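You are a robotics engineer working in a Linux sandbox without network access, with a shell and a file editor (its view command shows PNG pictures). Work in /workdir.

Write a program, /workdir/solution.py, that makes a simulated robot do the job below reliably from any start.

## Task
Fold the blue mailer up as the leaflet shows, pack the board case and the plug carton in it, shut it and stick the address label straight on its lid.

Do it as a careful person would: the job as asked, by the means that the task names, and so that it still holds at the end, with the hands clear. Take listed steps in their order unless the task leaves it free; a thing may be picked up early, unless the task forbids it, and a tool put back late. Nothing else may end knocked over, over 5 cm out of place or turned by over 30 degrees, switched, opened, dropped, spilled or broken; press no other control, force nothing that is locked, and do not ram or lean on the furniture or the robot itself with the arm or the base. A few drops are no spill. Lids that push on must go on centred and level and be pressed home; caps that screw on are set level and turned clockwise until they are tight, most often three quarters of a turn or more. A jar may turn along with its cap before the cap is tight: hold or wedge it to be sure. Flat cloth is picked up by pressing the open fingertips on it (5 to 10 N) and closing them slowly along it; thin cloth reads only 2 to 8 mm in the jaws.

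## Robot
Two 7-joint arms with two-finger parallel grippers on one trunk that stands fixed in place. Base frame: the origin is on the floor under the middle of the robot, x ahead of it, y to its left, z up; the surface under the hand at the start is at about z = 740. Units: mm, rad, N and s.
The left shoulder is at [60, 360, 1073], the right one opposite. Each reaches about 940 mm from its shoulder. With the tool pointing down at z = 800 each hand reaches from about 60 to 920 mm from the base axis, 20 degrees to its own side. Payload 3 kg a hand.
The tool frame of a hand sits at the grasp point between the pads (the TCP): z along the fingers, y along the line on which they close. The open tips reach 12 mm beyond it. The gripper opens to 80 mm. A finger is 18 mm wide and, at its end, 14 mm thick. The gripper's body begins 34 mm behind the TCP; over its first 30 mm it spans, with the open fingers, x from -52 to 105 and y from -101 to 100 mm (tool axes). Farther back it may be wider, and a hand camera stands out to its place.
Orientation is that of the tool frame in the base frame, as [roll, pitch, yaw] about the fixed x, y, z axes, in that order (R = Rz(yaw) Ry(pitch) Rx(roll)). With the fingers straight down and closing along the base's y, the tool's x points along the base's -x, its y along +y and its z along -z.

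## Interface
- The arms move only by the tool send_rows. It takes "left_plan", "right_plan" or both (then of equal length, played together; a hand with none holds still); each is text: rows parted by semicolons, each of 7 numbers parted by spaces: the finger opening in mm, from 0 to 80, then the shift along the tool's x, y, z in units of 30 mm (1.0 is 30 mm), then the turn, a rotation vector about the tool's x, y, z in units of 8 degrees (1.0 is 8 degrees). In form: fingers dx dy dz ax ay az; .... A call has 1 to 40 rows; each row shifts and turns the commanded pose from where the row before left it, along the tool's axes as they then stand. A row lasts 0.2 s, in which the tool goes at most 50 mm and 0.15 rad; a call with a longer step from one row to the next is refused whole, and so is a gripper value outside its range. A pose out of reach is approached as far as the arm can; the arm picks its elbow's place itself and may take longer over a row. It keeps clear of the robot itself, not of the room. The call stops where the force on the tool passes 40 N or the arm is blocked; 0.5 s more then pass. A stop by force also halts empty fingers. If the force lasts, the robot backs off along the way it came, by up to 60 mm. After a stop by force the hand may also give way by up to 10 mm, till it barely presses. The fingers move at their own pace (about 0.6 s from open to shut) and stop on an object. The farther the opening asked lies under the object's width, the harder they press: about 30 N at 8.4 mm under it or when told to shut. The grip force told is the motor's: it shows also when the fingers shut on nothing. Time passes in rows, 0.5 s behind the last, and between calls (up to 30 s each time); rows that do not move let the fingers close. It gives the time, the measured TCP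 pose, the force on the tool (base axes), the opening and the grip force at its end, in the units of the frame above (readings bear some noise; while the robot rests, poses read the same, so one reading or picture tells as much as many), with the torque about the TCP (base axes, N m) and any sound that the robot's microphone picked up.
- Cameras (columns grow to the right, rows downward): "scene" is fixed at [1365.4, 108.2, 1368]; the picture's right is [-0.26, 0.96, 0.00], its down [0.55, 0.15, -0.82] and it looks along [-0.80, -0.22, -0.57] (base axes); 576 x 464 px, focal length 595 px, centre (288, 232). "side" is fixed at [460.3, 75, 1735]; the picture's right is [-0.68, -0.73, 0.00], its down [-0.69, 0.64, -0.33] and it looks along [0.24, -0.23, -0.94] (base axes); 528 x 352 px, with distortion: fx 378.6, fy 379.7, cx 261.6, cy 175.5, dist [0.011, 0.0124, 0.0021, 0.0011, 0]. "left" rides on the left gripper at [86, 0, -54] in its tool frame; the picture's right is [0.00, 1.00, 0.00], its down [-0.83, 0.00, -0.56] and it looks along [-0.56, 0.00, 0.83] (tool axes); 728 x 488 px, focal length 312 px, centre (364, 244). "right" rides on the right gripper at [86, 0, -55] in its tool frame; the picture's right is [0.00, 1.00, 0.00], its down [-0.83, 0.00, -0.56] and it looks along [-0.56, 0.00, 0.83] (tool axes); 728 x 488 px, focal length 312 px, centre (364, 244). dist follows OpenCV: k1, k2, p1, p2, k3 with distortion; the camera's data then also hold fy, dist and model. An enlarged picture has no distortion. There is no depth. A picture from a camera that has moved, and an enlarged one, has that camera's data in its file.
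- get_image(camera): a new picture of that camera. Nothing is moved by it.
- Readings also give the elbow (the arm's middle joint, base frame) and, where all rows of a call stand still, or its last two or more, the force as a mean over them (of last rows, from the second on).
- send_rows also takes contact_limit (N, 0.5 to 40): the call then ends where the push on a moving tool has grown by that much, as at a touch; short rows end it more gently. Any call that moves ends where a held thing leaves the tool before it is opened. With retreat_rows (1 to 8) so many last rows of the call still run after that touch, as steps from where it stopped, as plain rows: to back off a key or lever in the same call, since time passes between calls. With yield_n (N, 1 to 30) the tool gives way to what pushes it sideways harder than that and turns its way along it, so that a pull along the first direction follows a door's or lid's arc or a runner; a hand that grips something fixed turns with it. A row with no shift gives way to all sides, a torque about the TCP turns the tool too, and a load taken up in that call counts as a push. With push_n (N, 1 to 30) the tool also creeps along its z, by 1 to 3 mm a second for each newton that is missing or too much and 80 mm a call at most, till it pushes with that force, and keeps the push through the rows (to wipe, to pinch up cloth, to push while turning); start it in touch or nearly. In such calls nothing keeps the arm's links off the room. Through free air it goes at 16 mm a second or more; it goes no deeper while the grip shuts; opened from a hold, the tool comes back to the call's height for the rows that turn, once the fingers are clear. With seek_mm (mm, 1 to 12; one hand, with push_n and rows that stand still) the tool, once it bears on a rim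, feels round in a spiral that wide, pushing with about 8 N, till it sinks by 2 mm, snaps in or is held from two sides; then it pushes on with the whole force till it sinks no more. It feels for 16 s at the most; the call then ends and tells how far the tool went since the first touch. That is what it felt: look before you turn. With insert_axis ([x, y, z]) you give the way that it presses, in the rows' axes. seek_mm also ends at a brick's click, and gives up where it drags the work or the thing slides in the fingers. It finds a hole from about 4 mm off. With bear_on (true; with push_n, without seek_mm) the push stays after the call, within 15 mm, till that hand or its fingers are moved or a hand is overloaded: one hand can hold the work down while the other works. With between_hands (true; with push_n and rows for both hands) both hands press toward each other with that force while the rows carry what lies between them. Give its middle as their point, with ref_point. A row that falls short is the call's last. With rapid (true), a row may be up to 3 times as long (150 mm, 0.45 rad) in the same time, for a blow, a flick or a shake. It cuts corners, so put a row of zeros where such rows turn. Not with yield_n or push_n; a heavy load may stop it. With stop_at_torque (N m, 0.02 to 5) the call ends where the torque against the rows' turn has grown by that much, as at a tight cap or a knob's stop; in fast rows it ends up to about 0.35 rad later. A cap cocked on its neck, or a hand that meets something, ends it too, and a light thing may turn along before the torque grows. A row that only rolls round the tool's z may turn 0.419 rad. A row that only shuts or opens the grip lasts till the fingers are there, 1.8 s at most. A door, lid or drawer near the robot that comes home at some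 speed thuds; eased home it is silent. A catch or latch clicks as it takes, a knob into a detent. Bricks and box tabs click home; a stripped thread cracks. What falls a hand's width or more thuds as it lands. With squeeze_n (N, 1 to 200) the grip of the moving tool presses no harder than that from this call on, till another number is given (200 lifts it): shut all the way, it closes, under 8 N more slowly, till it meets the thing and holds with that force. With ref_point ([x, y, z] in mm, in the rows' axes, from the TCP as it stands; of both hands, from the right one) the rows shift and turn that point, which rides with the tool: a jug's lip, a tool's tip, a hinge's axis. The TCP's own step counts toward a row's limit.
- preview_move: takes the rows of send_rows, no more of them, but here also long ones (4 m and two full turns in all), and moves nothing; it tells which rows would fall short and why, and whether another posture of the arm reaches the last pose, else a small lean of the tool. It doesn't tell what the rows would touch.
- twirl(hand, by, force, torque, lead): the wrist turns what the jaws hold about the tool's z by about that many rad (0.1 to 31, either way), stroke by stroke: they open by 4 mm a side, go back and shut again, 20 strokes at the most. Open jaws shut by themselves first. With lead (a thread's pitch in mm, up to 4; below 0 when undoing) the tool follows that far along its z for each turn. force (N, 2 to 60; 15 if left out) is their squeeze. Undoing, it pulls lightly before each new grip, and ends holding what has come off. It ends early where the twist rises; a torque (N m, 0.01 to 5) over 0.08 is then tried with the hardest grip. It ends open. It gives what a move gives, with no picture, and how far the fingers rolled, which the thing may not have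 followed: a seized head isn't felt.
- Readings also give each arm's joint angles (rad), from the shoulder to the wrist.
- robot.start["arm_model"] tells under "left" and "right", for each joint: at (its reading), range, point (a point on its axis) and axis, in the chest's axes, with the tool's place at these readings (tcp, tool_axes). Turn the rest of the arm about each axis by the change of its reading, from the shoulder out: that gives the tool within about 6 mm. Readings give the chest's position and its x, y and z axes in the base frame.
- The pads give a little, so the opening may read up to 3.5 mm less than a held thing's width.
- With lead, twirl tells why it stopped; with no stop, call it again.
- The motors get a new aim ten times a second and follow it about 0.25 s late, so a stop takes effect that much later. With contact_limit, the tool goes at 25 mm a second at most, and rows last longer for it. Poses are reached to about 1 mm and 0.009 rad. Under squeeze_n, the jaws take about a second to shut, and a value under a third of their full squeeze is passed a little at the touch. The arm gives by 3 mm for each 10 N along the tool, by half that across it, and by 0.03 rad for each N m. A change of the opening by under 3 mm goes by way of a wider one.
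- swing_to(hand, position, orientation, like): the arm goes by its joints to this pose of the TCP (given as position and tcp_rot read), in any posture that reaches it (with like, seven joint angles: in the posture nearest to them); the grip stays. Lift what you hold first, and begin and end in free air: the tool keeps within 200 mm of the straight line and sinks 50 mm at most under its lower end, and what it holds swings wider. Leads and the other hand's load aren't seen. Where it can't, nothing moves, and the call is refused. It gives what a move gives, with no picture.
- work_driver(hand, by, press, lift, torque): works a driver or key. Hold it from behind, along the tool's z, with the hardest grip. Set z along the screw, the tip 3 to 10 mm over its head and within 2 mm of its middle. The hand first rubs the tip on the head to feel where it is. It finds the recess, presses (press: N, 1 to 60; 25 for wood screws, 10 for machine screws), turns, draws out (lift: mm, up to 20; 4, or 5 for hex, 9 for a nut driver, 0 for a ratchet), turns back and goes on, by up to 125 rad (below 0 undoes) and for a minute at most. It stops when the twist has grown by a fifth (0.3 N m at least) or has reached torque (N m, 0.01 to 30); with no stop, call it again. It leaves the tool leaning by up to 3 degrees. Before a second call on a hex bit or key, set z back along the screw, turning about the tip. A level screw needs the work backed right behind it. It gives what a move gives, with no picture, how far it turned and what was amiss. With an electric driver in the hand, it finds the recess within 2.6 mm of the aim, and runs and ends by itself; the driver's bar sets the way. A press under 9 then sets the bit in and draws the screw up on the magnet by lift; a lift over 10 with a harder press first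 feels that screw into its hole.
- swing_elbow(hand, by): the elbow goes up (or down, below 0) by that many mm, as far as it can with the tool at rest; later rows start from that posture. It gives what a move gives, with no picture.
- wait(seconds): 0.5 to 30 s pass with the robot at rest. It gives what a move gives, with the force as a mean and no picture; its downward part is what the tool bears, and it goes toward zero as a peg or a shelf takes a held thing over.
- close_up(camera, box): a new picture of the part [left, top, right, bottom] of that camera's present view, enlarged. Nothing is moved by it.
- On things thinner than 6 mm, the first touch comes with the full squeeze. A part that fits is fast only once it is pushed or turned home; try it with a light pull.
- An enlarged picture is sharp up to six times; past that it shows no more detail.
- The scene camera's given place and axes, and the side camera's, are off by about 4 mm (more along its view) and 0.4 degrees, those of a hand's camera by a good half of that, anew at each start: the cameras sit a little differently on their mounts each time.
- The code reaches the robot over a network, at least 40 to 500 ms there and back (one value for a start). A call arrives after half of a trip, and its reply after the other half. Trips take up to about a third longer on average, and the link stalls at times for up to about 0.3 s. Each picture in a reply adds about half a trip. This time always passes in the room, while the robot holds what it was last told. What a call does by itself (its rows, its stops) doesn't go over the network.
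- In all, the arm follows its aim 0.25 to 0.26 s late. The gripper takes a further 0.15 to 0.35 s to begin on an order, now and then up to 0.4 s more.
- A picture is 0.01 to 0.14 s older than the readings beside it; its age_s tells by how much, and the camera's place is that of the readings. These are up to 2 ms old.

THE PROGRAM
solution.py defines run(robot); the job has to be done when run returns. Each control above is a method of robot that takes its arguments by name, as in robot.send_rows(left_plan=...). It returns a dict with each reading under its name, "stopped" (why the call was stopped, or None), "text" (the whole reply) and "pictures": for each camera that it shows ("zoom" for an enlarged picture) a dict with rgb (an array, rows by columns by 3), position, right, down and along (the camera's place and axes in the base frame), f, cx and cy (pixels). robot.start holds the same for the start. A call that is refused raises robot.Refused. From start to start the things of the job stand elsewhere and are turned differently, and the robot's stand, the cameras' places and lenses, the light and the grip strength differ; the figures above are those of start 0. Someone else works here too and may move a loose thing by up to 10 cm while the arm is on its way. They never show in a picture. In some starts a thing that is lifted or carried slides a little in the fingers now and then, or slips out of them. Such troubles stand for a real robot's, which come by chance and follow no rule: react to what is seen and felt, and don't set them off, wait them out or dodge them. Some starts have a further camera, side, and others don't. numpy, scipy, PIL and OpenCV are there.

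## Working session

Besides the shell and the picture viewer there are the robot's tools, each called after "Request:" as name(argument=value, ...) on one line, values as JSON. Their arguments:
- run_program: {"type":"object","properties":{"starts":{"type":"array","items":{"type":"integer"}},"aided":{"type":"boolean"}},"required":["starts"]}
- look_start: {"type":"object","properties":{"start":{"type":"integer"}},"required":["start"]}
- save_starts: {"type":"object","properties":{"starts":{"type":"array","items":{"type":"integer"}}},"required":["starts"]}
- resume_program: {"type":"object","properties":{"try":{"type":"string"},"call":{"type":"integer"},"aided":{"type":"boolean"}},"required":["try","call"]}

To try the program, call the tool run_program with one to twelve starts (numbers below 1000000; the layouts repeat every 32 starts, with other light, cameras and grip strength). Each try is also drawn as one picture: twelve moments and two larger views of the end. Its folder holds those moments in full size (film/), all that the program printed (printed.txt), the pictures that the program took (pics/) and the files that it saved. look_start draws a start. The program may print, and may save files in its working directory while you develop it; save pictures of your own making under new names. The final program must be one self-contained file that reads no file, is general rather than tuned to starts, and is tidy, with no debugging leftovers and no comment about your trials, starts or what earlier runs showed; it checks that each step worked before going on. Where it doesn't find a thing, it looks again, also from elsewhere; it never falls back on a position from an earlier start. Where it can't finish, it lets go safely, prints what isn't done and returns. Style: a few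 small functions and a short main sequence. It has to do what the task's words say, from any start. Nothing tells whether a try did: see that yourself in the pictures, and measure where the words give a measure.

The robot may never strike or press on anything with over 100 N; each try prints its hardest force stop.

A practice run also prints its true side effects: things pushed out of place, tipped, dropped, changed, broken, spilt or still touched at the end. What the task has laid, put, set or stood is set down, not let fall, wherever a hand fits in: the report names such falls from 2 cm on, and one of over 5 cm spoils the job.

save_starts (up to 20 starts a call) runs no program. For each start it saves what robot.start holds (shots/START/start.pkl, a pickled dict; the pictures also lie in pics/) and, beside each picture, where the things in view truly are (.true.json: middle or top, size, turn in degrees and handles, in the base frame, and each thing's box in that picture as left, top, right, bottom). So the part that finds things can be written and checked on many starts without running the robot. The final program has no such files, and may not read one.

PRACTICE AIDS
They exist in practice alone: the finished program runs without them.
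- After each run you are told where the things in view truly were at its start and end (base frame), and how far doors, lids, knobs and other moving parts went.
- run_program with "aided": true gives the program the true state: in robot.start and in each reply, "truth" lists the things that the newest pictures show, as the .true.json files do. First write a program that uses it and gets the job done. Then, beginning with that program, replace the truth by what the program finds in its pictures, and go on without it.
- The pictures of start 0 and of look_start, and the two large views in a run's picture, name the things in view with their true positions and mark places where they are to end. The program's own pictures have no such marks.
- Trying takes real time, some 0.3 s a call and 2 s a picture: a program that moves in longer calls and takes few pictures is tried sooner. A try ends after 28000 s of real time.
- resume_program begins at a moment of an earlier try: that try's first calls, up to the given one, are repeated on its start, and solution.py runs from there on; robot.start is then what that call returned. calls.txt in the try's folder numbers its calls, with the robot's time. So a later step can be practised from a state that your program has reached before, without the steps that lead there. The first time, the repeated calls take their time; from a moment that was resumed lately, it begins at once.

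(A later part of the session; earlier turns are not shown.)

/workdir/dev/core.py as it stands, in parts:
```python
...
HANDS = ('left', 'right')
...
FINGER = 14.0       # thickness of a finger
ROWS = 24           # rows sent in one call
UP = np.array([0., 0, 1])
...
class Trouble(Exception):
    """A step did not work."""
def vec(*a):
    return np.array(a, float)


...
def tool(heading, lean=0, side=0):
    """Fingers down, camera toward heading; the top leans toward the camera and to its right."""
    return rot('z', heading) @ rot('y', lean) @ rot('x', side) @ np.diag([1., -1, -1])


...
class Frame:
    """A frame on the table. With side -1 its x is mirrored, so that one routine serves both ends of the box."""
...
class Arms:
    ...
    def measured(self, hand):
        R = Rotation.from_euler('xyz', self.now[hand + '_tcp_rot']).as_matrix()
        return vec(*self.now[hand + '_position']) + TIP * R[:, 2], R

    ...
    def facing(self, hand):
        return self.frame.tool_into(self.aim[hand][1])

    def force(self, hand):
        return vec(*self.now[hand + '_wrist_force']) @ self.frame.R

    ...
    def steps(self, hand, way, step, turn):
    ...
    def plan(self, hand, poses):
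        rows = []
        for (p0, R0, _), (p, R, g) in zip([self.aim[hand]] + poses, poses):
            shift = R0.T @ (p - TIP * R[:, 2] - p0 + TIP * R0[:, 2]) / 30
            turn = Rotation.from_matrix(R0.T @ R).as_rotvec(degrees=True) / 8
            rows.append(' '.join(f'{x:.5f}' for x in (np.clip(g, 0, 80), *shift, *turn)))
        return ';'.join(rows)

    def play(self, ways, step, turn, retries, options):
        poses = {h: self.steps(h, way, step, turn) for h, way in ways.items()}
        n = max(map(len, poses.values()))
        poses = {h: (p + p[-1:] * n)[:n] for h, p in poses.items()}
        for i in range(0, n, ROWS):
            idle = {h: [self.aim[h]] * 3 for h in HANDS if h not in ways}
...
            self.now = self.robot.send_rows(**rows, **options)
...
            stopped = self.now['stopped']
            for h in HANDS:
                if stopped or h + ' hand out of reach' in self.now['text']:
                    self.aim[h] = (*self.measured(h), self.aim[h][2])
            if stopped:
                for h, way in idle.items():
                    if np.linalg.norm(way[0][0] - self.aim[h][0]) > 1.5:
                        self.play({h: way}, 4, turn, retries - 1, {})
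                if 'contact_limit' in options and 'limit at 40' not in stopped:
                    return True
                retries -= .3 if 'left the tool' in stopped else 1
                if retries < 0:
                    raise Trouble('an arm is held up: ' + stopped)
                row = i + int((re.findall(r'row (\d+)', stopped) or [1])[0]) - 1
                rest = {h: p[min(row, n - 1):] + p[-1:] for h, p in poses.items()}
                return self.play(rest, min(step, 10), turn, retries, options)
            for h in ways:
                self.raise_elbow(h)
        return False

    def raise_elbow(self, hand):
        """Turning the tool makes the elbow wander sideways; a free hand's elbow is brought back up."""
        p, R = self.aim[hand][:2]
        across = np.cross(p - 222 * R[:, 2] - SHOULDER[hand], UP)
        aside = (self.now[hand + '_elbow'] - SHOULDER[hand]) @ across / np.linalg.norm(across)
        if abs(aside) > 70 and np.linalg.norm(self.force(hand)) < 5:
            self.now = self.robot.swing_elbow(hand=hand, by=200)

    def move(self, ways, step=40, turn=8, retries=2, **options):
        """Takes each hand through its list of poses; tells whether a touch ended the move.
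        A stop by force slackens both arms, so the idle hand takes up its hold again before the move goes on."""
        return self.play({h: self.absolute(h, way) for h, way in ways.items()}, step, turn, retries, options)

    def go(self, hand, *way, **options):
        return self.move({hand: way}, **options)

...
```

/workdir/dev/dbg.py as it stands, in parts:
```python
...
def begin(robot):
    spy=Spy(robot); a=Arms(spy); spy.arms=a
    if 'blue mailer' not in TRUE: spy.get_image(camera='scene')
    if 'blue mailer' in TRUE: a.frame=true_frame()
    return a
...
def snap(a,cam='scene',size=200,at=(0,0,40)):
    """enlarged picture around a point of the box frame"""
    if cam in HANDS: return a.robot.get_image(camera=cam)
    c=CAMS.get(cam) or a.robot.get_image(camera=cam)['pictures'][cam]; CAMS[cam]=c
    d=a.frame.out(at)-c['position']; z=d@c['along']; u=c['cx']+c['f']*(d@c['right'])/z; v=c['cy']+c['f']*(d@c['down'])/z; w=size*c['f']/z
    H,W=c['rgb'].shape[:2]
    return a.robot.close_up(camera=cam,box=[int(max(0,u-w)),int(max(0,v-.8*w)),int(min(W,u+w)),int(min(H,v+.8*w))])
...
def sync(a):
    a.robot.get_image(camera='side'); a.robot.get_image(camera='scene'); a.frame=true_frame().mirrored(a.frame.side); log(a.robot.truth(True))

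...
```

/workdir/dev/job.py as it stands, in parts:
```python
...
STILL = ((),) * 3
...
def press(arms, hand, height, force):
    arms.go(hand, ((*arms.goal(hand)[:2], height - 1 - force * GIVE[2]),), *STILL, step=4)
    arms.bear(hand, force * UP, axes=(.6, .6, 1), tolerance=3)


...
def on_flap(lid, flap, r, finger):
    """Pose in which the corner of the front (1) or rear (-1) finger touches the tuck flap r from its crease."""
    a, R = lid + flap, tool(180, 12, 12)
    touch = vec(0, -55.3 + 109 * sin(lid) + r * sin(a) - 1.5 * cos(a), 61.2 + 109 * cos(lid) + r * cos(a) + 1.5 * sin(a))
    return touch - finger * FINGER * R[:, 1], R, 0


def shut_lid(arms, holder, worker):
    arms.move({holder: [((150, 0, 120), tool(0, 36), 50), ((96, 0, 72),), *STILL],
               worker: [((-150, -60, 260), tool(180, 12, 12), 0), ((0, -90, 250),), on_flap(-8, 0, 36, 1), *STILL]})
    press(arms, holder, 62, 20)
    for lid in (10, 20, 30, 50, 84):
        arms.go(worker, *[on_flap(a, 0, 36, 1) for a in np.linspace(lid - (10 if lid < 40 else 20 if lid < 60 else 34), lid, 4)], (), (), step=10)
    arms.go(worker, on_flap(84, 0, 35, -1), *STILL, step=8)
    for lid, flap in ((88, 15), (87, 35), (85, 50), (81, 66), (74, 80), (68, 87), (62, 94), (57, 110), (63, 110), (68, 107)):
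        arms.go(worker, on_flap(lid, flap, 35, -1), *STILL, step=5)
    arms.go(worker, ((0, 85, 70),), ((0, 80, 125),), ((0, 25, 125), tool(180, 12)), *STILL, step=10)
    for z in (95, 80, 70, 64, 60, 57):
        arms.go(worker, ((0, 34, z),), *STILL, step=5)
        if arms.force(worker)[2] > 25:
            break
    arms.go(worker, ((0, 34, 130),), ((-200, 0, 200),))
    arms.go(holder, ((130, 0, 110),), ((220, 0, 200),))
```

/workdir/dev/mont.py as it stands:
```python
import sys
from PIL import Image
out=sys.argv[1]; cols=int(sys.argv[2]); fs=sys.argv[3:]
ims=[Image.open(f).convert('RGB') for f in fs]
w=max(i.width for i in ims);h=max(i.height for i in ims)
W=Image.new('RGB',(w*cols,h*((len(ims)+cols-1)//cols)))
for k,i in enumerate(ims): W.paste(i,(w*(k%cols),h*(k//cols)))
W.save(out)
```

```bash
cd /workdir && ./lg 170 | grep -v get_image
```

```text
#1 t441 L[-260.1 0.2 199.5] g40 f[-0.2 0.6 0.7] q[-0.7 0.5 0.9 2. -0.5 0.9 -1.1] B=91 F=90 Il=93 Ir=88 Ol=90 Or=90 Tl=86 Tr=92 L[420,-212,815]/8/0 M[654,13,741]/-90/0 C[9
#2 raise_elbow elbow left t442 [-0.7  0.5  0.9  2.  -0.5  0.9 -1.1] -> [-0.4  0.3  0.6  2.  -0.2  0.9 -1.3] 
#3 t443 R[108.8 55.6 118. ] g36 f[-0.5 0.5 -1. ]   
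#4 turn_round t449 R[89.1 19.2 41.3] g36 f[0.7 0.3 -0.3]   
#5 turn_round t451 R[89. 19.2 41.3] g10 f[-0.6 -0.4 -0.1] M[655,14,742]/-90/0  
#6 slide<turn_round t457 R[-35. 40.6 41.2] g10 f[-1.6 -0.9 2.4] M[628,10,741]/-166/0  
#7 slide<turn_round t462 R[75.7 43.3 41.1] g10 f[-1.2 -0.8 3.5] M[596,6,742]/113/0  
#8 raise_elbow<slide elbow right t464 [ 1.3  0.8 -0.5  1.9  0.7  0.3 -0.1] -> [ 1.1  0.7 -0.3  2.   0.3  0.2  0.2] 
#9 slide<turn_round t466 R[88.8 19.3 41.1] g10 f[-3. 1.2 5. ] M[586,4,742]/90/0  
#10 slide<turn_round t470 R[89.2 18.9 41.2] g10 f[-0.1 0.2 0. ] M[481,4,742]/90/0  
#11 raise_elbow<slide elbow right t471 [ 1.4  0.7 -0.5  2.1  0.3  0.3  0.8] -> [ 1.2  0.6 -0.3  2.1 -0.2  0.3  1.1] 
#12 let_go<turn_round t473 R[89.2 18.8 41.2] g36 f[0.2 0.3 0.8] M[481,4,741]/90/0  
#13 let_go<turn_round t474 R[88.3 39.7 107.9] g36 f[0.2 -0.5 -0.4]   
#14 t478 R[-254.8 -173.3 112.6] g36 f[0. 0.5 0.2] ebr=90  
#17 draw_nearer t484 R[782.8 -161.8 109. ] g0 f[0. -0.8 -0.1]   
#18 draw_nearer t486 R[832.7 -143.9 30.6] g0 f[-0.2 0.4 0.2]   
#19 draw_nearer t488 R[831.7 -143.5 20.5] g0 f[-1.5 0. 3.1] C[838,-142,748]/3/0  
#20 bear<draw_nearer t490 R[831.7 -143.5 20.5] g0 f[-1.3 -1.1 3.4]   
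#21 bear<draw_nearer t491 R[831.7 -143.5 20.4] g0 f[-2.7 0.5 4.8]   
#22 draw_nearer t494 R[792.3 -153.9 19.7] g0 f[2.3 0.5 3.6] C[799,-152,748]/3/0  
#23 draw_nearer t495 R[791.8 -155. 108.8] g0 f[0. -0.3 -0.6]   
#26 take t501 R[793.3 -152.3 108.9] g80 f[1.1 0.2 0.5]   
#27 take t504 R[793.7 -152.6 26.8] g80 f[-0.2 -0.2 -0.5]   
#28 take t506 R[792.8 -153. 4.3] g80 f[-0.1 1.2 0. ]   
#29 take t508 R[792.8 -153. 4.4] g39 f[-0.1 -0.3 -0.7] C[799,-153,748]/3/0  
#30 take t510 R[791.5 -151.3 87.3] g39 f[-0.6 -0.3 -0.2] C[797,-151,831]/3/0  
#31 put_in t516 R[38.1 4.6 80.1] g39 f[0.9 0.6 -0.4] C[482,42,824]/0/0  
#32 put_in t517 R[38.1 4.7 80.2] g39 f[-0.7 -0.4 0.2]   
#33 put_in t520 R[37.5 7. 22.4] g39 f[-0.2 -0.3 -0.5] C[479,41,766]/0/0  
#34 put_in t521 R[37.3 6.9 18.4] g39 f[0.3 0.3 -0.2] C[480,41,762]/0/0  
#35 put_in t523 R[37.5 6.7 16.8] g39 f[0.7 -0.6 1.6] C[480,41,760]/-1/0  
#36 put_in t524 R[37.9 6.6 16.5] g39 f[-0.3 1.1 3.1] C[480,42,760]/0/1  
#37 put_in t527 R[37.6 6.6 16.5] g52 f[-0.2 0.2 0.2] M[480,8,741]/89/0 C[479,46,751]/-1/0  
#38 put_in t530 R[-255. 7. 129.2] g52 f[0.4 -0.2 0.6] q[0.6 -0. -0.3 2.7 -0. 0.4 0.3]   
#41 draw_nearer t536 R[821.5 -263.5 111.4] g0 f[-0.2 -0.1 0.6]   
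#42 draw_nearer t538 R[901.3 -263.8 29.6] g0 f[0.1 0.5 -1.4]   
#43 draw_nearer t540 R[903.2 -262.4 23.3] g0 f[-1.9 -1.3 5.1] C[911,-261,748]/-81/0  
#44 draw_nearer t544 R[813.3 -273. 20.8] g0 f[0.7 0.2 3.1] C[819,-271,748]/-80/0  
#45 draw_nearer t545 R[814.6 -271.1 108.7] g0 f[0.6 -0.9 -1. ]   
#48 take t550 R[819. -278. 29.4] g80 f[-0.1 -0.2 1. ]   
#49 take t552 R[821.9 -275.6 12.3] g80 f[-0.5 5.1 8.7]   
#50 take t554 R[822. -275.8 12.2] g53 f[-0.1 5.3 8. ] C[821,-271,749]/-80/0  
#51 take t557 R[820.6 -278.9 87.8] g53 f[0.1 -0.4 -0.3] C[820,-274,824]/-81/2  
#52 put_in t562 R[-143.2 12.5 93.7] g53 f[-0. 0.9 -0.6] C[470,-135,830]/179/2  
#53 put_in t565 R[-30.4 7.8 79.4] g53 f[-0.1 0.1 -1.1] C[477,-22,816]/179/2  
#54 put_in t567 R[-32.4 6.7 24.5] g53 f[-0.2 -0.1 0.2] C[478,-24,761]/179/2  
#55 put_in t569 R[-31.6 6.9 19.9] g53 f[0.6 -0.2 -0.4] C[478,-24,756]/179/2  
#56 put_in t570 R[-31.6 7. 17.8] g53 f[-0.1 -0.8 0. ] C[478,-24,754]/179/2  
#57 put_in t572 R[-31.7 6.8 16.6] g53 f[-0.3 -0.1 2.3] C[478,-24,753]/179/2  
#58 put_in t573 R[-31.7 6.9 16.5] g53 f[-0.4 0.6 5.2] C[478,-24,753]/178/2  
#59 put_in t576 R[-31.8 7.2 16.5] g66 f[-0.6 -0.1 0.5] M[479,3,741]/89/0 C[478,-27,751]/179/0 C[479,45,751]/-2/0  
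#60 put_in t578 R[-255.2 9.4 134.6] g66 f[0.8 -0.6 0.7] q[0.6 -0. -0.4 2.7 -0.1 0.4 0.4] C[479,44,751]/-2/0  
B=91 F=90 Il=92 Ir=88 Ol=90 Or=90 Tl=87 Tr=92 ebr=90 efr=90 wr=-1
#64 snap close_up side 
#65 t583 R[-120.3 39.4 131.1] g66 f[-0.3 0.6 0.1] q[0.7 0. -0.2 2.6 0.4 0.4 -1.3]   
#66 pinch_front t585 R[-25.2 59.2 36.4] g40 f[-0.6 -0.6 0.6] M[480,3,741]/90/0  
#67 pinch_front t587 R[-25.7 56.6 37.5] g3 f[-1. 1.9 1.7] M[479,2,742]/89/0  
#68 slide t590 R[-25.1 56.4 37.6] g3 f[-0.4 -0.9 -0.3] M[590,0,742]/90/0 C[589,-30,752]/179/0 C[590,41,751]/-1/0  
#69 bear t592 R[-25.1 56.3 37.6] g3 f[1.2 1.4 3.4] M[590,0,741]/90/0 C[589,-30,751]/-180/0  
#70 bear t593 R[-25.1 56.3 37.5] g3 f[-1.7 1.6 6.2]   
#71 bear t594 R[-25.1 56.3 37.5] g3 f[-1.6 3.8 9.9]   
#72 bear t596 R[-25.1 56.3 37.5] g3 f[-0.1 -0.4 6.1]   
B=91 F=90 Il=92 Ir=88 Ol=90 Or=90 Tl=87 Tr=91 ebr=90 efr=90 wr=-1
#75 fold_wing t600 L[116.2 -101.6 115.4] g36 f[-0.1 0.8 0.6] fr[0 -1 6] q[-0.7 1.1 1. 1.8 0.6 0.7 -2.1]   
#76 raise_elbow<fold_wing elbow left t602 [-0.7  1.1  1.   1.8  0.6  0.7 -2.1] -> [-0.2  0.8  0.4  1.7  1.2  1.1 -2.4] 
#77 fold_wing t607 L[86.7 -42.4 117.9] g36 f[2.1 -1.8 -1. ] fr[-2 3 9] L=3 M[590,-1,743]/90/1 C[589,-30,753]/179/1 C[590,41,752]/-1/1 wl=88  
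#78 fold_wing t608 L[86.7 -42.4 117.9] g36 f[1.4 -0.8 -0.9] fr[0 2 5]   
#79 fold_wing t610 L[78.9 -42.7 118.6] g34 f[2.3 0.5 -0.7] fr[-3 2 7] C[589,-31,753]/179/1 C[590,40,752]/-1/1 wl=105  
#80 fold_wing t612 L[72.2 -43.4 118.9] g31 f[3.2 -0.3 0.3] fr[-2 -1 5] M[590,-1,742]/90/1 C[589,-31,752]/179/1 C[590,40,752]/-2/1 wl=120  
#81 fold_wing t614 L[65.4 -45. 118.1] g27 f[2.3 0. 0.1] fr[-2 0 7] L=0 M[590,-1,742]/89/0 C[589,-31,752]/179/0 C[591,40,751]/-2/0 wl=132  
#82 fold_wing t615 L[60.4 -49. 118.8] g20 f[2.3 0. -0.4] fr[-1 -2 4] L=-2 M[591,-1,742]/89/0 C[590,-31,751]/179/0 wl=144  
#83 fold_wing t618 L[56.5 -52.6 118.4] g14 f[0.9 0.9 0.1] fr[-3 -1 6] M[591,-1,741]/89/0 wl=159  
#84 fold_wing t619 L[57.2 -53.9 118.8] g6 f[4.2 -0.5 0. ] fr[-3 0 6] M[590,-1,741]/90/0 C[589,-31,751]/179/0 C[590,41,751]/-1/0 wl=172  
#85 fold_wing wait  
#86 fold_wing t634 L[231.2 -41.9 160.7] g40 f[-0.7 -0.2 0.1] fr[0 -1 6] M[589,1,742]/90/0 C[589,-29,752]/-180/0 C[589,42,751]/-1/0  
#87 let_go t637 R[-24. 57.1 37.1] g36 f[-0.3 0.8 0.4] M[589,1,741]/90/0 C[588,-29,751]/-180/0  
#88 let_go t638 R[-38.2 59.3 102.6] g36 f[0. -0.2 -1.1] wl=103  
#89 t640 R[-230.6 41.3 158.1] g36 f[0.3 -0.6 0.1]   
B=91 F=90 Il=92 Ir=88 L=-1 Ol=90 Or=90 Tl=87 Tr=91 ebr=90 efr=90 wl=103 wr=-1
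#93 snap close_up scene ebl=90
#94 t644 L[-117.1 38.5 198.3] g40 f[0.2 0.2 -0.5]   
#95 pinch_front t646 L[-25.4 56.3 38.1] g40 f[-0.4 -0.2 0.1] C[589,-29,751]/-180/0 wl=95  
#96 pinch_front t648 L[-24.4 54.3 38.3] g3 f[-1.7 1.1 1.3] M[591,1,741]/90/0 C[590,-29,751]/-180/0 C[592,42,751]/-1/0  
#97 bear t649 L[-24.7 54.1 38.3] g3 f[1.3 -0.4 3.9] M[591,1,742]/90/0 C[590,-28,752]/-180/0  
#98 bear t650 L[-24.7 54.1 38.3] g3 f[-1.4 0.4 7.8]   
#99 fold_wing t653 R[195.2 -96.9 142.1] g36 f[-0.5 0.1 0. ] M[591,2,742]/90/0 C[592,43,751]/-1/0 stopped in row 10 (right hand): the arm was blocked; the commanded pose i
#100 fold_wing t655 L[-24.5 55.4 38.1] g3 f[-2.4 -2.9 4.1] M[590,1,743]/90/1 C[590,-28,753]/-180/1 C[591,42,752]/-1/1  
#101 fold_wing t658 fl[-2 0 6] R[121.2 -100.5 117.9] g36 f[-0.1 0. -0.4] M[590,1,742]/90/1 C[589,-29,752]/-180/1 C[590,42,752]/-1/1  the right wrist leant on something, u
#102 fold_wing t664 fl[-2 1 6] R[87.1 -41.8 117.9] g36 f[1.5 -2. -0.6] L=2 M[590,1,743]/90/2 C[589,-29,753]/-180/2 C[590,42,753]/-1/2 wr=89  
#103 fold_wing t664 fl[-2 0 7] R[87.2 -41.8 117.9] g36 f[1.4 -1. -1.2]   
#104 fold_wing t666 fl[-1 1 5] R[80.8 -42.7 117.9] g36 f[4. -1.2 -1. ] C[589,-28,753]/-180/2 wr=102  
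#105 fold_wing t668 fl[-3 1 8] R[72.4 -42.2 117.5] g31 f[1.8 -0.7 -0.5] L=-1 M[590,1,742]/90/0 C[589,-28,752]/-180/0 C[590,42,751]/-1/0 wr=115  
#106 fold_wing t670 fl[-2 0 5] R[66. -43. 116.9] g26 f[2.1 -0.6 -0.7] L=1 M[590,2,742]/91/0 C[590,-28,752]/-180/0 C[590,43,751]/-1/0 wr=130  
#107 fold_wing t672 fl[-3 -1 5] R[60.2 -47.4 116.2] g20 f[1.6 1.3 1.1] wr=145  
#108 fold_wing t674 fl[-2 -1 6] R[57.7 -50.9 117.1] g13 f[2.7 -0.6 -0.2] C[590,43,751]/0/0 wr=160  
#109 fold_wing t675 fl[-3 0 6] R[56.5 -52.6 118. ] g7 f[4.1 -2.7 -0.3] C[589,-28,752]/-180/0 C[590,43,751]/-1/0 wr=172  
#110 fold_wing wait  
#111 fold_wing t690 fl[1 -1 5] R[229.7 -38.4 160. ] g40 f[0.5 0.6 -0.3] M[589,0,742]/90/0 C[589,-30,752]/179/0 C[590,41,751]/-1/0  
#112 let_go t692 L[-23.7 56.3 38.1] g36 f[0.8 0.1 -0.7] M[589,0,741]/90/0 C[589,-29,751]/179/0  
#113 let_go t694 L[-35.8 56. 103.9] g36 f[0.8 -0.6 -0.5] wr=103  
#114 t697 L[-200.2 41.2 259.7] g36 f[0.1 0.2 -0.2] q[0.1 -0.1 0.2 2.3 0.2 0.8 -1.5]   
B=91 F=90 Il=92 Ir=88 Ol=90 Or=90 Tl=87 Tr=91 ebl=90 ebr=90 efr=90 wl=95 wr=103
#117 snap close_up scene 
#118 shut_lid t701 L[-0.2 -90.8 207. ] g0 f[-0.5 0.2 -0.2] R[96.2 1.8 71.5] g50 f[0. 0.7 -0.5]   
#119 press<shut_lid t703 R[96.7 0.6 58.9] g50 f[0.4 3.1 11.9]   
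#120 bear<press t705 R[96.7 0.5 58.8] g50 f[1. 5.9 15.8]   
#121 bear<press t706 R[96.5 0.5 58.8] g50 f[1.6 2.9 17.8] C[589,-29,751]/-180/0  
#122 shut_lid t708 L[0.5 -44.1 207.5] g0 f[-0.1 0.7 1.5] fr[2 3 17] L=9 T=2  
#123 shut_lid t710 L[-0.8 -20. 202. ] g0 f[-0.1 -1. 0.8] fr[2 3 17] L=18  
#124 shut_lid t712 L[-0.8 2.1 191.3] g0 f[0.6 -1.6 0.7] fr[2 3 17] L=28  
#125 shut_lid t715 L[-0.4 41.4 160.4] g0 f[0.4 -0.9 1.1] fr[1 1 17] L=48 M[589,1,741]/90/0  
#126 shut_lid t718 L[-0.3 75.6 80.7] g0 f[1.1 1.1 0.4] fr[2 2 16] L=82 M[590,1,741]/90/0  
#127 shut_lid t720 L[0.9 101.8 75.6] g0 f[-0.5 0.4 -0.2] fr[2 2 18] L=84  
#128 shut_lid t722 L[1.8 101.3 58. ] g0 f[1.7 -1. 3. ] fr[1 2 16] L=88 T=11 C[590,42,751]/-1/0  
#129 shut_lid t724 L[1.9 98.6 48.6] g0 f[-0.8 4.2 6.8] fr[2 1 15] T=25  
#130 shut_lid t726 L[1.6 95.8 44.2] g0 f[-0.7 5.8 4. ] fr[1 1 18] T=35  
#131 shut_lid t727 L[1.9 89.7 44.9] g0 f[-2. 7.4 1.7] fr[1 0 16] T=38 M[592,1,741]/89/0 C[591,-29,751]/179/0 C[593,41,751]/-2/0  
#132 shut_lid t729 L[2.2 80.7 56.9] g0 f[0.3 3.1 1.5] fr[2 0 16] T=22  
#133 shut_lid t731 L[1.7 75.7 67.9] g0 f[-0.4 1.2 1.3] fr[2 -1 16] L=84 T=19 C[593,42,751]/-2/0  
#134 shut_lid t733 L[0.4 70.4 77.1] g0 f[0.4 -0.7 -0.3] fr[2 -1 16] L=81  
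#135 shut_lid t735 L[0.6 59.4 83.9] g0 f[-0.7 -0.3 0.1] fr[2 0 16] L=78  
#136 shut_lid t737 L[1.1 61.7 73.5] g0 f[0.6 0.9 0.3] fr[2 0 17] L=83  
#137 shut_lid t739 L[0.9 64.5 64.8] g0 f[-0.2 -0.5 1. ] fr[2 2 16] L=87  
#138 shut_lid t743 L[0.8 24.5 125.7] g0 f[-0.1 -0.3 0.6] fr[2 0 16] L=56  
#139 shut_lid t746 L[-0.4 34.4 95.3] g0 f[0.4 0.2 0.5] fr[1 0 17] L=72  
#140 shut_lid t748 L[0.8 34.7 79.8] g0 f[-0.6 0.1 1. ] fr[2 1 16] L=80 T=17  
#141 shut_lid t750 L[1.6 34.6 69.8] g0 f[-0.6 0.5 0.3] fr[1 -1 16] L=86  
#142 shut_lid t752 L[1.6 34.7 65.8] g0 f[3.4 0.1 5.5] fr[1 -1 15] L=88  
#143 shut_lid t753 L[1.6 34.6 65.4] g0 f[-2.9 5.9 14.6] fr[1 -1 16] T=13  
#144 shut_lid t755 L[1.7 34.5 65.3] g0 f[-3.9 5.6 18.8] fr[1 -2 15] T=11  
#145 shut_lid t757 L[-199.6 1.2 200.4] g0 f[0.3 -1. 0.6] fr[2 0 16] L=55  
#146 shut_lid t759 R[220.4 -0.2 200.5] g50 f[-0.6 0.2 -0.1]   
B=91 F=91 Il=92 Ir=88 L=55 Ol=90 Or=90 T=12 Tl=87 Tr=91 ebl=90 ebr=90 efr=90 wl=95 wr=103
#149 snap close_up scene 
```

```bash
cd /workdir && python3 - <<'E'
s=open('dev/job.py').read()
i=s.index('def shut_lid')
s=s[:i]+'''def swing_lid(arms, holder, worker):
    arms.move({holder: [((150, 0, 120), tool(0, 36), 50), ((96, 0, 72),), *STILL],
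               worker: [((-150, -60, 260), tool(180, 12, 12), 0), ((0, -90, 250),), on_flap(-8, 0, 36, 1), *STILL]})
    press(arms, holder, 60, 12)
    arms.go(worker, *[on_flap(a, 0, 36, 1) for a in range(0, 85, 6)], *STILL, step=10)


def tuck_flap(arms, holder, worker):
    arms.go(holder, ((125, -10, 100),), ((130, -110, 130), tool(-45, 32)), ((0, -100, 120), tool(-90, 30)), ((0, -58, 74),), *STILL)
    press(arms, holder, 61, 12)
    arms.go(worker, on_flap(84, 0, 38, -1), *STILL, step=8)
    R = arms.facing(worker)
    for y, z in ((90, 58), (86, 48), (80, 43), (75, 42), (72, 42), (69, 42), (67, 42)):
        arms.go(worker, (vec(0, y, z) + FINGER * R[:, 1],), *STILL, step=5)
        if arms.force(worker)[1] > 13:
            break
    for lid, flap in ((78, 76), (72, 85), (66, 93), (60, 101), (56, 111), (62, 111), (67, 108)):
        arms.go(worker, on_flap(lid, flap, 39, -1), *STILL, step=5)
    arms.go(worker, ((0, 85, 70),), ((0, 80, 125),), ((0, 25, 125), tool(180, 12)), *STILL, step=10)
    for z in (95, 80, 70, 64, 60, 57):
        arms.go(worker, ((0, 34, z),), *STILL, step=5)
        if arms.force(worker)[2] > 20:
            break
    arms.go(worker, ((0, 34, 130),), ((-200, 0, 150),))
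    arms.go(holder, ((0, -80, 110),), ((200, -80, 150),))
'''
open('dev/job.py','w').write(s)
E
cat > dev/e3.py <<'E'
def run(robot):
    a=arms=begin(robot); a.frame=Frame((590,1,740),90,-1)
    a.aim['left']=(*a.aim['left'][:2],0)
    tuck_flap(a,'right','left')
    sync(a); snap(a)
E
./mk e3; sed -n 306,310p runs/046_start0/calls.txt | cut -c1-60
```

```text
306 712.2 s send_rows
307 714.7 s send_rows
308 717.9 s send_rows
309 720.0 s send_rows
310 722.2 s send_rows
```

Request:
resume_program(try="046_start0", call=308, aided=true)

```text
start 0: the program crashed; ended at 721 s after 2 calls; force stops 0; side effects: ship box flap is still touched; picture: runs/047_start0/film.png
truly, at the start (base frame, mm): blue mailer middle [619.0, -42.0, 741.0], turned -171.0 degrees; board case middle [910.0, -261.0, 748.0], turned 99.0 degrees; blue mailer inside top [619.0, -46.0, 743.0], turned -171.0 degrees; plug carton middle [837.0, -142.0, 748.0], turned -177.0 degrees; address label middle [420.0, -212.0, 815.0], turned -172.0 degrees; label feeder middle [425.0, -253.0, 777.0], turned -172.0 degrees; blue mailer right lid wing middle [542.0, -227.0, 741.0], turned to 0.0 degrees (shut 90.0, open 0.0); blue mailer right back ear middle [518.0, -143.0, 741.0], turned to 0.0 degrees (shut 90.0, open 0.0); blue mailer lid middle [644.0, -211.0, 741.0], turned to -0.0 degrees (shut 90.0, open 0.0); blue mailer tuck flap middle [656.0, -291.0, 741.0], turned to -0.0 degrees (shut 90.0, open 0.0); leaflet middle [695.0, -433.0, 873.0], turned 180.0 degrees; blue mailer right wall top middle [465.0, -66.0, 741.0], turned to 0.0 degrees (shut 90.0, open 0.0); blue mailer right inner wall middle [433.0, -71.0, 741.0], turned to 0.0 degrees (shut 90.0, open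 0.0); blue mailer back wall middle [632.0, -128.0, 741.0], turned to -0.0 degrees (shut 90.0, open 0.0); blue mailer right outer wall middle [497.0, -61.0, 741.0], turned to -0.0 degrees (shut 90.0, open 0.0); blue mailer front wall middle [606.0, 42.0, 741.0], turned to 0.0 degrees (shut 90.0, open 0.0)
truly, at the end (base frame, mm): blue mailer middle [590.0, -2.0, 742.0], turned -90.0 degrees; board case middle [837.0, -252.0, 748.0], turned 106.0 degrees; blue mailer inside top [594.0, -2.0, 743.0], turned -90.0 degrees; address label middle [420.0, -212.0, 815.0], turned -172.0 degrees; blue mailer tuck flap middle [510.0, -2.0, 814.0], turned to 2.9 degrees (shut 90.0, open 0.0); blue mailer front wall middle [533.0, -2.0, 771.0], turned to 90.2 degrees (shut 90.0, open 0.0); blue mailer lid middle [590.0, -2.0, 806.0], turned to 82.5 degrees (shut 90.0, open 0.0); blue mailer back wall middle [646.0, -2.0, 771.0], turned to 91.3 degrees (shut 90.0, open 0.0); blue mailer left lid wing middle [587.0, 79.0, 785.0], turned to 91.3 degrees (shut 90.0, open 0.0); blue mailer left wall top middle [589.0, 88.0, 801.0], turned to 87.0 degrees (shut 90.0, open 0.0); blue mailer right lid wing middle [587.0, -79.0, 786.0], turned to 103.0 degrees (shut 90.0, open 0.0); blue mailer right wall top middle [590.0, -92.0, 800.0], turned to 91.5 degrees (shut 90.0, open 0.0); blue mailer left inner wall middle [589.0, 84.0, 772.0], turned to 92.3 degrees (shut 90.0, open 0.0); blue mailer left outer wall middle [589.0, 92.0, 771.0], turned to 89.5 degrees (shut 90.0, open 0.0); blue mailer right inner wall middle [590.0, -88.0, 771.0], turned to 87.8 degrees (shut 90.0, open 0.0); blue mailer right outer wall middle [590.0, -96.0, 771.0], turned to 89.5 degrees (shut 90.0,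 open 0.0)
truly, parts that move: blue mailer right lid wing turns from 90 (shut) to 0 (open) degrees: 0 at the start, -1.1 to 172 on the way, 103 at the end; blue mailer right back ear turns from 90 (shut) to 0 (open) degrees: 0 at the start, 0 to 89.5 on the way, 89.5 at the end; blue mailer lid turns from 90 (shut) to 0 (open) degrees: -0 at the start, -2.3 to 82.5 on the way, 82.5 at the end; blue mailer tuck flap turns from 90 (shut) to 0 (open) degrees: -0 at the start, -0 to 2.9 on the way, 2.9 at the end; blue mailer right wall top turns from 90 (shut) to 0 (open) degrees: 0 at the start, 0 to 91.7 on the way, 91.5 at the end; blue mailer right inner wall turns from 90 (shut) to 0 (open) degrees: 0 at the start, 0 to 87.8 on the way, 87.8 at the end; blue mailer back wall turns from 90 (shut) to 0 (open) degrees: -0 at the start, -0 to 91.3 on the way, 91.3 at the end; blue mailer right outer wall turns from 90 (shut) to 0 (open) degrees: -0 at the start, -0 to 89.7 on the way, 89.5 at the end
Traceback (most recent call last):
  File "solution.py", line 526, in run
    tuck_flap(a,'right','left')
    ~~~~~~~~~^^^^^^^^^^^^^^^^^^
  File "solution.py", line 436, in tuck_flap
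    arms.go(holder, ((125, -10, 100),), ((130, -110, 130), tool(-45, 32)), ((0, -100, 120), tool(-90, 30)), ((0, -58, 74),), *STILL)
    ~~~~~~~^^^^^^^^^^^^^^^^^^^^^^^^^^^^^^^^^^^^^^^^^^^^^^^^^^^^^^^^^^^^^^^^^^^^^^^^^^^^^^^^^^^^^^^^^^^^^^^^^^^^^^^^^^^^^^^^^^^^^^^^^
  File "solution.py", line 172, in go
    return self.move({hand: way}, **options)
           ~~~~~~~~~^^^^^^^^^^^^^^^^^^^^^^^^
  File "solution.py", line 169, in move
    return self.play({h: self.absolute(h, way) for h, way in ways.items()}, step, turn, retries, options)
           ~~~~~~~~~^^^^^^^^^^^^^^^^^^^^^^^^^^^^^^^^^^^^^^^^^^^^^^^^^^^^^^^^^^^^^^^^^^^^^^^^^^^^^^^^^^^^^
  File "solution.py", line 136, in play
    self.now = self.robot.send_rows(**rows, **options)
               ~~~~~~~~~~~~~~~~~~~~^^^^^^^^^^^^^^^^^^^
  File "solution.py", line 483, in call
    r=getattr(s.robot,name)(**k); s.n+=1; s.eat(r); a=s.arms
Refused: row 1 steps farther than a row can; nothing moved
```

```bash
cd /workdir && ./lg 170 | grep -v get_image
```

```text
#1 tuck_flap t721 R[26.6 -98.4 113.5] g50 f[0.7 -0.1 0. ] B=91 F=90 Il=92 Ir=88 L=82 Ol=90 Or=90 T=3 Tl=87 Tr=92 L[420,-212,815]/8/0 M[590,-2,742]/90/0 C[837,-252,748]/-7
```

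```bash
cd /workdir && python3 - <<'E'
s=open('dev/core.py').read()
old=s[s.index("    def play("):s.index("    def raise_elbow")]
new='''    def play(self, ways, step, turn, retries, options):
        poses = {h: self.steps(h, way, step, turn) for h, way in ways.items()}
        n = max(map(len, poses.values()))
        poses = {h: (p + p[-1:] * n)[:n] for h, p in poses.items()}
        for i in range(0, n, ROWS):
            idle = {h: [self.aim[h]] * 3 for h in HANDS if h not in ways}
            rows = {h + '_plan': self.plan(h, p[i:i + ROWS]) for h, p in poses.items()}
            self.now = self.robot.send_rows(**rows, **options)
            self.aim.update({h: p[i:i + ROWS][-1] for h, p in poses.items()})
            stopped = self.now['stopped']
            short = [h for h in HANDS if stopped or h + ' hand out of reach' in self.now['text']]
            for h in short:
                self.aim[h] = (*self.measured(h), self.aim[h][2])
            row = i + ROWS
            if stopped:
                for h, way in idle.items():
                    if np.linalg.norm(way[0][0] - self.aim[h][0]) > 1.5:
                        self.play({h: way}, 4, turn, retries - 1, {})
                if 'contact_limit' in options and 'limit at 40' not in stopped:
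                    return True
                retries -= .3 if 'left the tool' in stopped else 1
                if retries < 0:
                    raise Trouble('an arm is held up: ' + stopped)
                row, step = i + int((re.findall(r'row (\\d+)', stopped) or [1])[0]) - 1, min(step, 10)
            for h in ways:
                self.raise_elbow(h)
            if short and row < n:
                return self.play({h: p[row:] + p[-1:] for h, p in poses.items()}, step, turn, retries, options)
        return False

'''
s=s.replace(old,new)
open('dev/core.py','w').write(s)
s=open('dev/job.py').read()
s=s.replace("((130, -110, 130), tool(-45, 32)), ((0, -100, 120), tool(-90, 30)), ((0, -58, 74),)","((130, -75, 130), tool(-45, 28)), ((0, -68, 110), tool(-90, 26)), ((0, -58, 74),)")
open('dev/job.py','w').write(s)
E
sed -i 's/Frame((590,1,740),90,-1)/Frame((590,-2,740),90,-1)/' dev/e3.py; ./mk e3
```

```text
(no output)
```

Request:
resume_program(try="046_start0", call=308, aided=true)

```text
start 0: the program ran to its end; ended at 768 s after 31 calls; force stops 0; side effects: ship box lid is still touched; picture: runs/048_start0/film.png
truly, at the start (base frame, mm): blue mailer middle [619.0, -42.0, 741.0], turned -171.0 degrees; board case middle [910.0, -261.0, 748.0], turned 99.0 degrees; blue mailer inside top [619.0, -46.0, 743.0], turned -171.0 degrees; plug carton middle [837.0, -142.0, 748.0], turned -177.0 degrees; address label middle [420.0, -212.0, 815.0], turned -172.0 degrees; label feeder middle [425.0, -253.0, 777.0], turned -172.0 degrees; blue mailer right lid wing middle [542.0, -227.0, 741.0], turned to 0.0 degrees (shut 90.0, open 0.0); blue mailer right back ear middle [518.0, -143.0, 741.0], turned to 0.0 degrees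 (shut 90.0, open 0.0); blue mailer lid middle [644.0, -211.0, 741.0], turned to -0.0 degrees (shut 90.0, open 0.0); blue mailer tuck flap middle [656.0, -291.0, 741.0], turned to -0.0 degrees (shut 90.0, open 0.0); leaflet middle [695.0, -433.0, 873.0], turned 180.0 degrees; blue mailer right wall top middle [465.0, -66.0, 741.0], turned to 0.0 degrees (shut 90.0, open 0.0); blue mailer right inner wall middle [433.0, -71.0, 741.0], turned to 0.0 degrees (shut 90.0, open 0.0); blue mailer back wall middle [632.0, -128.0, 741.0], turned to -0.0 degrees (shut 90.0, open 0.0); blue mailer right outer wall middle [497.0, -61.0, 741.0], turned to -0.0 degrees (shut 90.0, open 0.0); blue mailer front wall middle [606.0, 42.0, 741.0], turned to 0.0 degrees (shut 90.0, open 0.0)
truly, at the end (base frame, mm): blue mailer middle [591.0, -2.0, 741.0], turned -90.0 degrees; board case middle [837.0, -252.0, 748.0], turned 106.0 degrees; plug carton middle [588.0, 38.0, 751.0], turned 180.0 degrees; address label middle [420.0, -212.0, 815.0], turned -172.0 degrees; blue mailer tuck flap middle [520.0, -2.0, 812.0], turned to 55.7 degrees (shut 90.0, open 0.0); blue mailer lid middle [593.0, -2.0, 815.0], turned to 73.7 degrees (shut 90.0, open 0.0); blue mailer front wall middle [535.0, -2.0, 771.0], turned to 91.3 degrees (shut 90.0, open 0.0); blue mailer left lid wing middle [586.0, 79.0, 794.0], turned to 91.3 degrees (shut 90.0, open 0.0); blue mailer right lid wing middle [587.0, -79.0, 794.0], turned to 102.9 degrees (shut 90.0, open 0.0); blue mailer left wall top middle [591.0, 88.0, 801.0], turned to 87.0 degrees (shut 90.0, open 0.0); blue mailer right wall top middle [591.0, -92.0, 800.0], turned to 91.4 degrees (shut 90.0, open 0.0); blue mailer left inner wall middle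 [591.0, 84.0, 772.0], turned to 92.3 degrees (shut 90.0, open 0.0); blue mailer left outer wall middle [591.0, 91.0, 771.0], turned to 89.5 degrees (shut 90.0, open 0.0); blue mailer right inner wall middle [591.0, -89.0, 771.0], turned to 87.9 degrees (shut 90.0, open 0.0); blue mailer back wall middle [647.0, -2.0, 771.0], turned to 91.3 degrees (shut 90.0, open 0.0); blue mailer right outer wall middle [591.0, -96.0, 771.0], turned to 89.5 degrees (shut 90.0, open 0.0)
truly, parts that move: blue mailer right lid wing turns from 90 (shut) to 0 (open) degrees: 0 at the start, 0 to 103 on the way, 102.9 at the end; blue mailer right back ear turns from 90 (shut) to 0 (open) degrees: 0 at the start, 0 to 0 on the way, 0 at the end; blue mailer lid turns from 90 (shut) to 0 (open) degrees: -0 at the start, -0 to 87.6 on the way, 73.7 at the end; blue mailer tuck flap turns from 90 (shut) to 0 (open) degrees: -0 at the start, -0 to 99.8 on the way, 55.7 at the end; blue mailer right wall top turns from 90 (shut) to 0 (open) degrees: 0 at the start, 0 to 91.5 on the way, 91.4 at the end; blue mailer right inner wall turns from 90 (shut) to 0 (open) degrees: 0 at the start, 0 to 87.9 on the way, 87.9 at the end; blue mailer back wall turns from 90 (shut) to 0 (open) degrees: -0 at the start, -0 to 91.3 on the way, 91.3 at the end; blue mailer right outer wall turns from 90 (shut) to 0 (open) degrees: -0 at the start, -0 to 89.7 on the way, 89.5 at the end
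```

```bash
cd /workdir && ./lg 170 | grep -v get_image
```

```text
#1 tuck_flap t721 R[-0.6 -54.5 64.5] g50 f[0.5 0.2 -0.2] B=91 F=90 Il=92 L=82 Ol=90 Or=90 T=3 Tl=87 Tr=92 L[420,-212,815]/8/0 M[590,-2,742]/90/0 C[837,-252,748]/-74/0 C[5
#2 press<tuck_flap t724 R[-1.5 -58. 60.2] g50 f[0.8 3.5 23.3]   
#3 bear<press t725 R[-1.6 -57.6 60.3] g50 f[0.5 -0.1 14.7] M[590,-2,741]/90/0  
#4 tuck_flap t727 L[1.2 103.9 74.2] g0 f[-0.2 -1.3 1. ] fr[0 0 15] L=84  
#5 tuck_flap t730 L[1.2 102.6 56.4] g0 f[1.4 -0.2 4.3] fr[1 0 16] L=88 T=12  
#6 tuck_flap t732 L[1.3 99.2 46.4] g0 f[-0.8 3.8 5.5] fr[0 0 15] T=29  
#7 tuck_flap t733 L[1.1 94.9 40.6] g0 f[-1.3 5.7 4.1] fr[1 -1 15] T=42  
#8 tuck_flap t735 L[1.1 91.5 38. ] g0 f[1. 7.5 1.5] fr[0 -1 15] L=86 T=50 M[590,-2,742]/90/0  
#9 tuck_flap t736 L[1. 89.1 37.3] g0 f[2.5 8.4 0.6] fr[1 -2 14] T=55  
#10 tuck_flap t738 L[0.8 85.5 37.6] g0 f[1.7 7.9 -0.2] fr[-1 -3 14] T=62 M[590,-2,742]/90/1 C[588,38,752]/-1/1  
#11 tuck_flap t740 L[0.6 84.6 37.2] g0 f[0.2 8.5 0. ] fr[0 -5 14]   
#12 tuck_flap t741 L[0.9 85. 44.7] g0 f[-1.2 6. -1. ] fr[0 -2 14] L=81 T=66 M[590,-2,742]/90/0 C[588,38,751]/-1/0  
#13 tuck_flap t743 L[0.5 80.8 56. ] g0 f[0.9 4.7 -0.4] fr[0 -3 14] L=74 T=76  
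#14 tuck_flap t745 L[0.6 75.5 65.4] g0 f[-0.8 4.5 0.5] fr[0 -4 13] L=69 T=85  
#15 tuck_flap t747 L[0.6 68.1 75.3] g0 f[-2.8 4.5 0.6] fr[-1 -4 14] L=62 T=96 M[591,-2,742]/90/0  
#16 tuck_flap t749 L[0.8 63.6 78.9] g0 f[-2.7 10.3 0.4] fr[-2 -10 13] T=100 M[591,-2,743]/90/1 C[588,38,752]/0/1  
#17 tuck_flap t751 L[1.3 65.4 73.1] g0 f[-5.5 16.7 9.5] fr[0 -6 14] M[591,-2,741]/90/0 C[588,38,751]/0/0  
#18 tuck_flap t753 L[1.3 67.8 65.8] g0 f[-4.5 15.5 12.2] fr[-1 -5 14] L=67 T=96  
#19 tuck_flap t756 L[0.8 63.9 125.3] g0 f[-0.3 0.5 0. ] fr[0 -4 15] L=64 T=56  left hand out of reach, approached as far as the arm can: row 12 (row 12: the arm would mee
#20 tuck_flap t757 L[0.6 63. 124.4] g0 f[-0.3 0.7 0.5] fr[-1 -4 14]   left hand out of reach, approached as far as the arm can: row 1 (row 1: the arm would meet the other
#21 tuck_flap t758 L[0.7 63.1 124.4] g0 f[-0.9 -0.2 -0.6] fr[1 -4 14]   left hand out of reach, approached as far as the arm can: row 1 (row 1: the arm would meet the oth
#22 tuck_flap t759 L[1.4 61.6 119.5] g0 f[0.6 -0.2 0.6] fr[1 -5 14]   left hand out of reach, approached as far as the arm can: row 2 (row 2: the arm would meet the other
#23 tuck_flap t760 L[0.4 58.6 115.4] g0 f[0.3 0.8 -0.5] fr[0 -4 15]   left hand out of reach, approached as far as the arm can: row 2 (row 2: the arm would meet the other
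#24 tuck_flap t761 L[0.7 58.7 114.5] g0 f[-0.7 -0.3 0.8] fr[1 -4 14]   left hand out of reach, approached as far as the arm can: row 1 (row 1: the arm would meet the othe
#25 tuck_flap t763 L[-1.5 47.6 92.7] g0 f[-0.4 0.1 0.6] fr[0 -4 14] L=74  left hand out of reach, approached as far as the arm can: row 6 (row 6: the arm would meet the o
#26 tuck_flap t764 L[-1.4 47.7 92.6] g0 f[-0.1 0.2 0.7] fr[0 -2 14]   left hand out of reach, approached as far as the arm can: row 1 (row 1: the arm would meet the other
#27 tuck_flap t766 R[198.1 -77. 144.2] g50 f[-0.7 -0.1 -0.9]   
B=91 F=91 Il=92 Ir=88 L=74 Ol=90 Or=90 T=56 Tl=87 Tr=91 wl=91 wr=103
#31 snap close_up scene 
```

```bash
cd /workdir && cat > dev/e3.py <<'E'
def run(robot):
    a=arms=begin(robot); a.frame=Frame((590,-2,740),90,-1)
    a.aim['left']=(*a.aim['left'][:2],0)
    a.aim['right']=(a.aim['right'][0]-3*UP,*a.aim['right'][1:])
    a.go('right',*STILL)
    for lid,flap in((56,111),(50,111),(45,115),(45,122)):
        a.go('left',on_flap(lid,flap,39,-1),*STILL,step=5)
        if lid==56: snap(a,'left'); snap(a,'side',100,(0,40,80))
    snap(a,'left'); snap(a,'scene',120,(0,40,80))
E
./mk e3
```

```text
(no output)
```

Request:
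resume_program(try="048_start0", call=323, aided=true)

```text
start 0: the program ran to its end; ended at 758 s after 11 calls; force stops 0; side effects: ship box lid is still touched; ship box flap is still touched; picture: runs/049_start0/film.png
truly, at the start (base frame, mm): blue mailer middle [619.0, -42.0, 741.0], turned -171.0 degrees; board case middle [910.0, -261.0, 748.0], turned 99.0 degrees; blue mailer inside top [619.0, -46.0, 743.0], turned -171.0 degrees; plug carton middle [837.0, -142.0, 748.0], turned -177.0 degrees; address label middle [420.0, -212.0, 815.0], turned -172.0 degrees; label feeder middle [425.0, -253.0, 777.0], turned -172.0 degrees; blue mailer right lid wing middle [542.0, -227.0, 741.0], turned to 0.0 degrees (shut 90.0, open 0.0); blue mailer right back ear middle [518.0, -143.0, 741.0], turned to 0.0 degrees (shut 90.0, open 0.0); blue mailer lid middle [644.0, -211.0, 741.0], turned to -0.0 degrees (shut 90.0, open 0.0); blue mailer tuck flap middle [656.0, -291.0, 741.0], turned to -0.0 degrees (shut 90.0, open 0.0); leaflet middle [695.0, -433.0, 873.0], turned 180.0 degrees; blue mailer right wall top middle [465.0, -66.0, 741.0], turned to 0.0 degrees (shut 90.0, open 0.0); blue mailer right inner wall middle [433.0, -71.0, 741.0], turned to 0.0 degrees (shut 90.0, open 0.0); blue mailer back wall middle [632.0, -128.0, 741.0], turned to -0.0 degrees (shut 90.0, open 0.0); blue mailer right outer wall middle [497.0, -61.0, 741.0], turned to -0.0 degrees (shut 90.0, open 0.0); blue mailer front wall middle [606.0, 42.0, 741.0], turned to 0.0 degrees (shut 90.0, open 0.0)
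truly, at the end (base frame, mm): blue mailer middle [590.0, -3.0, 742.0], turned -90.0 degrees; board case middle [837.0, -252.0, 748.0], turned 106.0 degrees; plug carton middle [588.0, 37.0, 752.0], turned 180.0 degrees; address label middle [420.0, -212.0, 815.0], turned -172.0 degrees; blue mailer tuck flap middle [557.0, -3.0, 848.0], turned to 115.7 degrees (shut 90.0, open 0.0); blue mailer back wall middle [647.0, -2.0, 771.0], turned to 91.3 degrees (shut 90.0, open 0.0); blue mailer lid middle [605.0, -2.0, 837.0], turned to 47.8 degrees (shut 90.0, open 0.0); blue mailer front wall middle [535.0, -3.0, 772.0], turned to 91.3 degrees (shut 90.0, open 0.0); blue mailer right lid wing middle [591.0, -80.0, 822.0], turned to 103.0 degrees (shut 90.0, open 0.0); blue mailer left lid wing middle [590.0, 79.0, 821.0], turned to 91.3 degrees (shut 90.0, open 0.0); blue mailer left back ear middle [621.0, 88.0, 769.0], turned to 89.5 degrees (shut 90.0, open 0.0); blue mailer left wall top middle [591.0, 88.0, 801.0], turned to 87.0 degrees (shut 90.0, open 0.0); blue mailer right wall top middle [592.0, -93.0, 801.0], turned to 91.5 degrees (shut 90.0, open 0.0); blue mailer left inner wall middle [590.0, 84.0, 773.0], turned to 92.3 degrees (shut 90.0, open 0.0); blue mailer right inner wall middle [591.0, -89.0, 772.0], turned to 87.9 degrees (shut 90.0, open 0.0); blue mailer left outer wall middle [590.0, 91.0, 772.0], turned to 89.5 degrees (shut 90.0, open 0.0)
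truly, parts that move: blue mailer right lid wing turns from 90 (shut) to 0 (open) degrees: 0 at the start, 0 to 103 on the way, 103 at the end; blue mailer right back ear turns from 90 (shut) to 0 (open) degrees: 0 at the start, 0 to 0 on the way, 0 at the end; blue mailer lid turns from 90 (shut) to 0 (open) degrees: -0 at the start, -0 to 87.6 on the way, 47.8 at the end; blue mailer tuck flap turns from 90 (shut) to 0 (open) degrees: -0 at the start, -0 to 115.7 on the way, 115.7 at the end; blue mailer right wall top turns from 90 (shut) to 0 (open) degrees: 0 at the start, 0 to 91.5 on the way, 91.5 at the end; blue mailer right inner wall turns from 90 (shut) to 0 (open) degrees: 0 at the start, 0 to 87.9 on the way, 87.9 at the end; blue mailer back wall turns from 90 (shut) to 0 (open) degrees: -0 at the start, -0 to 91.3 on the way, 91.3 at the end; blue mailer right outer wall turns from 90 (shut) to 0 (open) degrees: -0 at the start, -0 to 89.7 on the way, 89.5 at the end
```

```bash
cd /workdir && ./lg 170 | grep -v get_image; cd runs/049_start0/pics; python3 ../../../dev/mont.py /workdir/dev/a.png 2 $(ls *left.png | tail -2) $(ls *zoom.png | tail -2)
```

```text
#1 t748 fl[-2 4 1] R[-1.6 -59.1 60.8] g50 f[-0.4 -3.4 15.6] B=91 F=91 Il=92 L=62 Ol=90 Or=90 T=96 Tl=87 Tr=92 L[420,-212,815]/8/0 M[590,-2,742]/90/0 C[837,-252,748]/-74/0
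#2 t750 L[1.2 61.9 80.6] g0 f[-4.1 13.1 1.2] fr[-3 -13 12] T=100 M[591,-2,744]/90/2 C[588,38,753]/0/2  
#5 snap close_up side 
#6 t754 L[1.5 56. 92. ] g0 f[1.2 3.8 0.5] fr[0 -6 16] L=52 T=111 M[590,-3,741]/90/0 C[588,37,751]/0/0  
#7 t755 L[1.5 50.2 99.8] g0 f[0.9 3.5 0.6] fr[0 -7 16] L=46 T=115  
#8 t757 L[1.5 48.2 98.3] g0 f[0.7 10.4 3.3] fr[-1 -10 15] L=48 M[590,-3,742]/90/1 C[588,37,752]/0/1  
#11 snap close_up scene ebl=90
```

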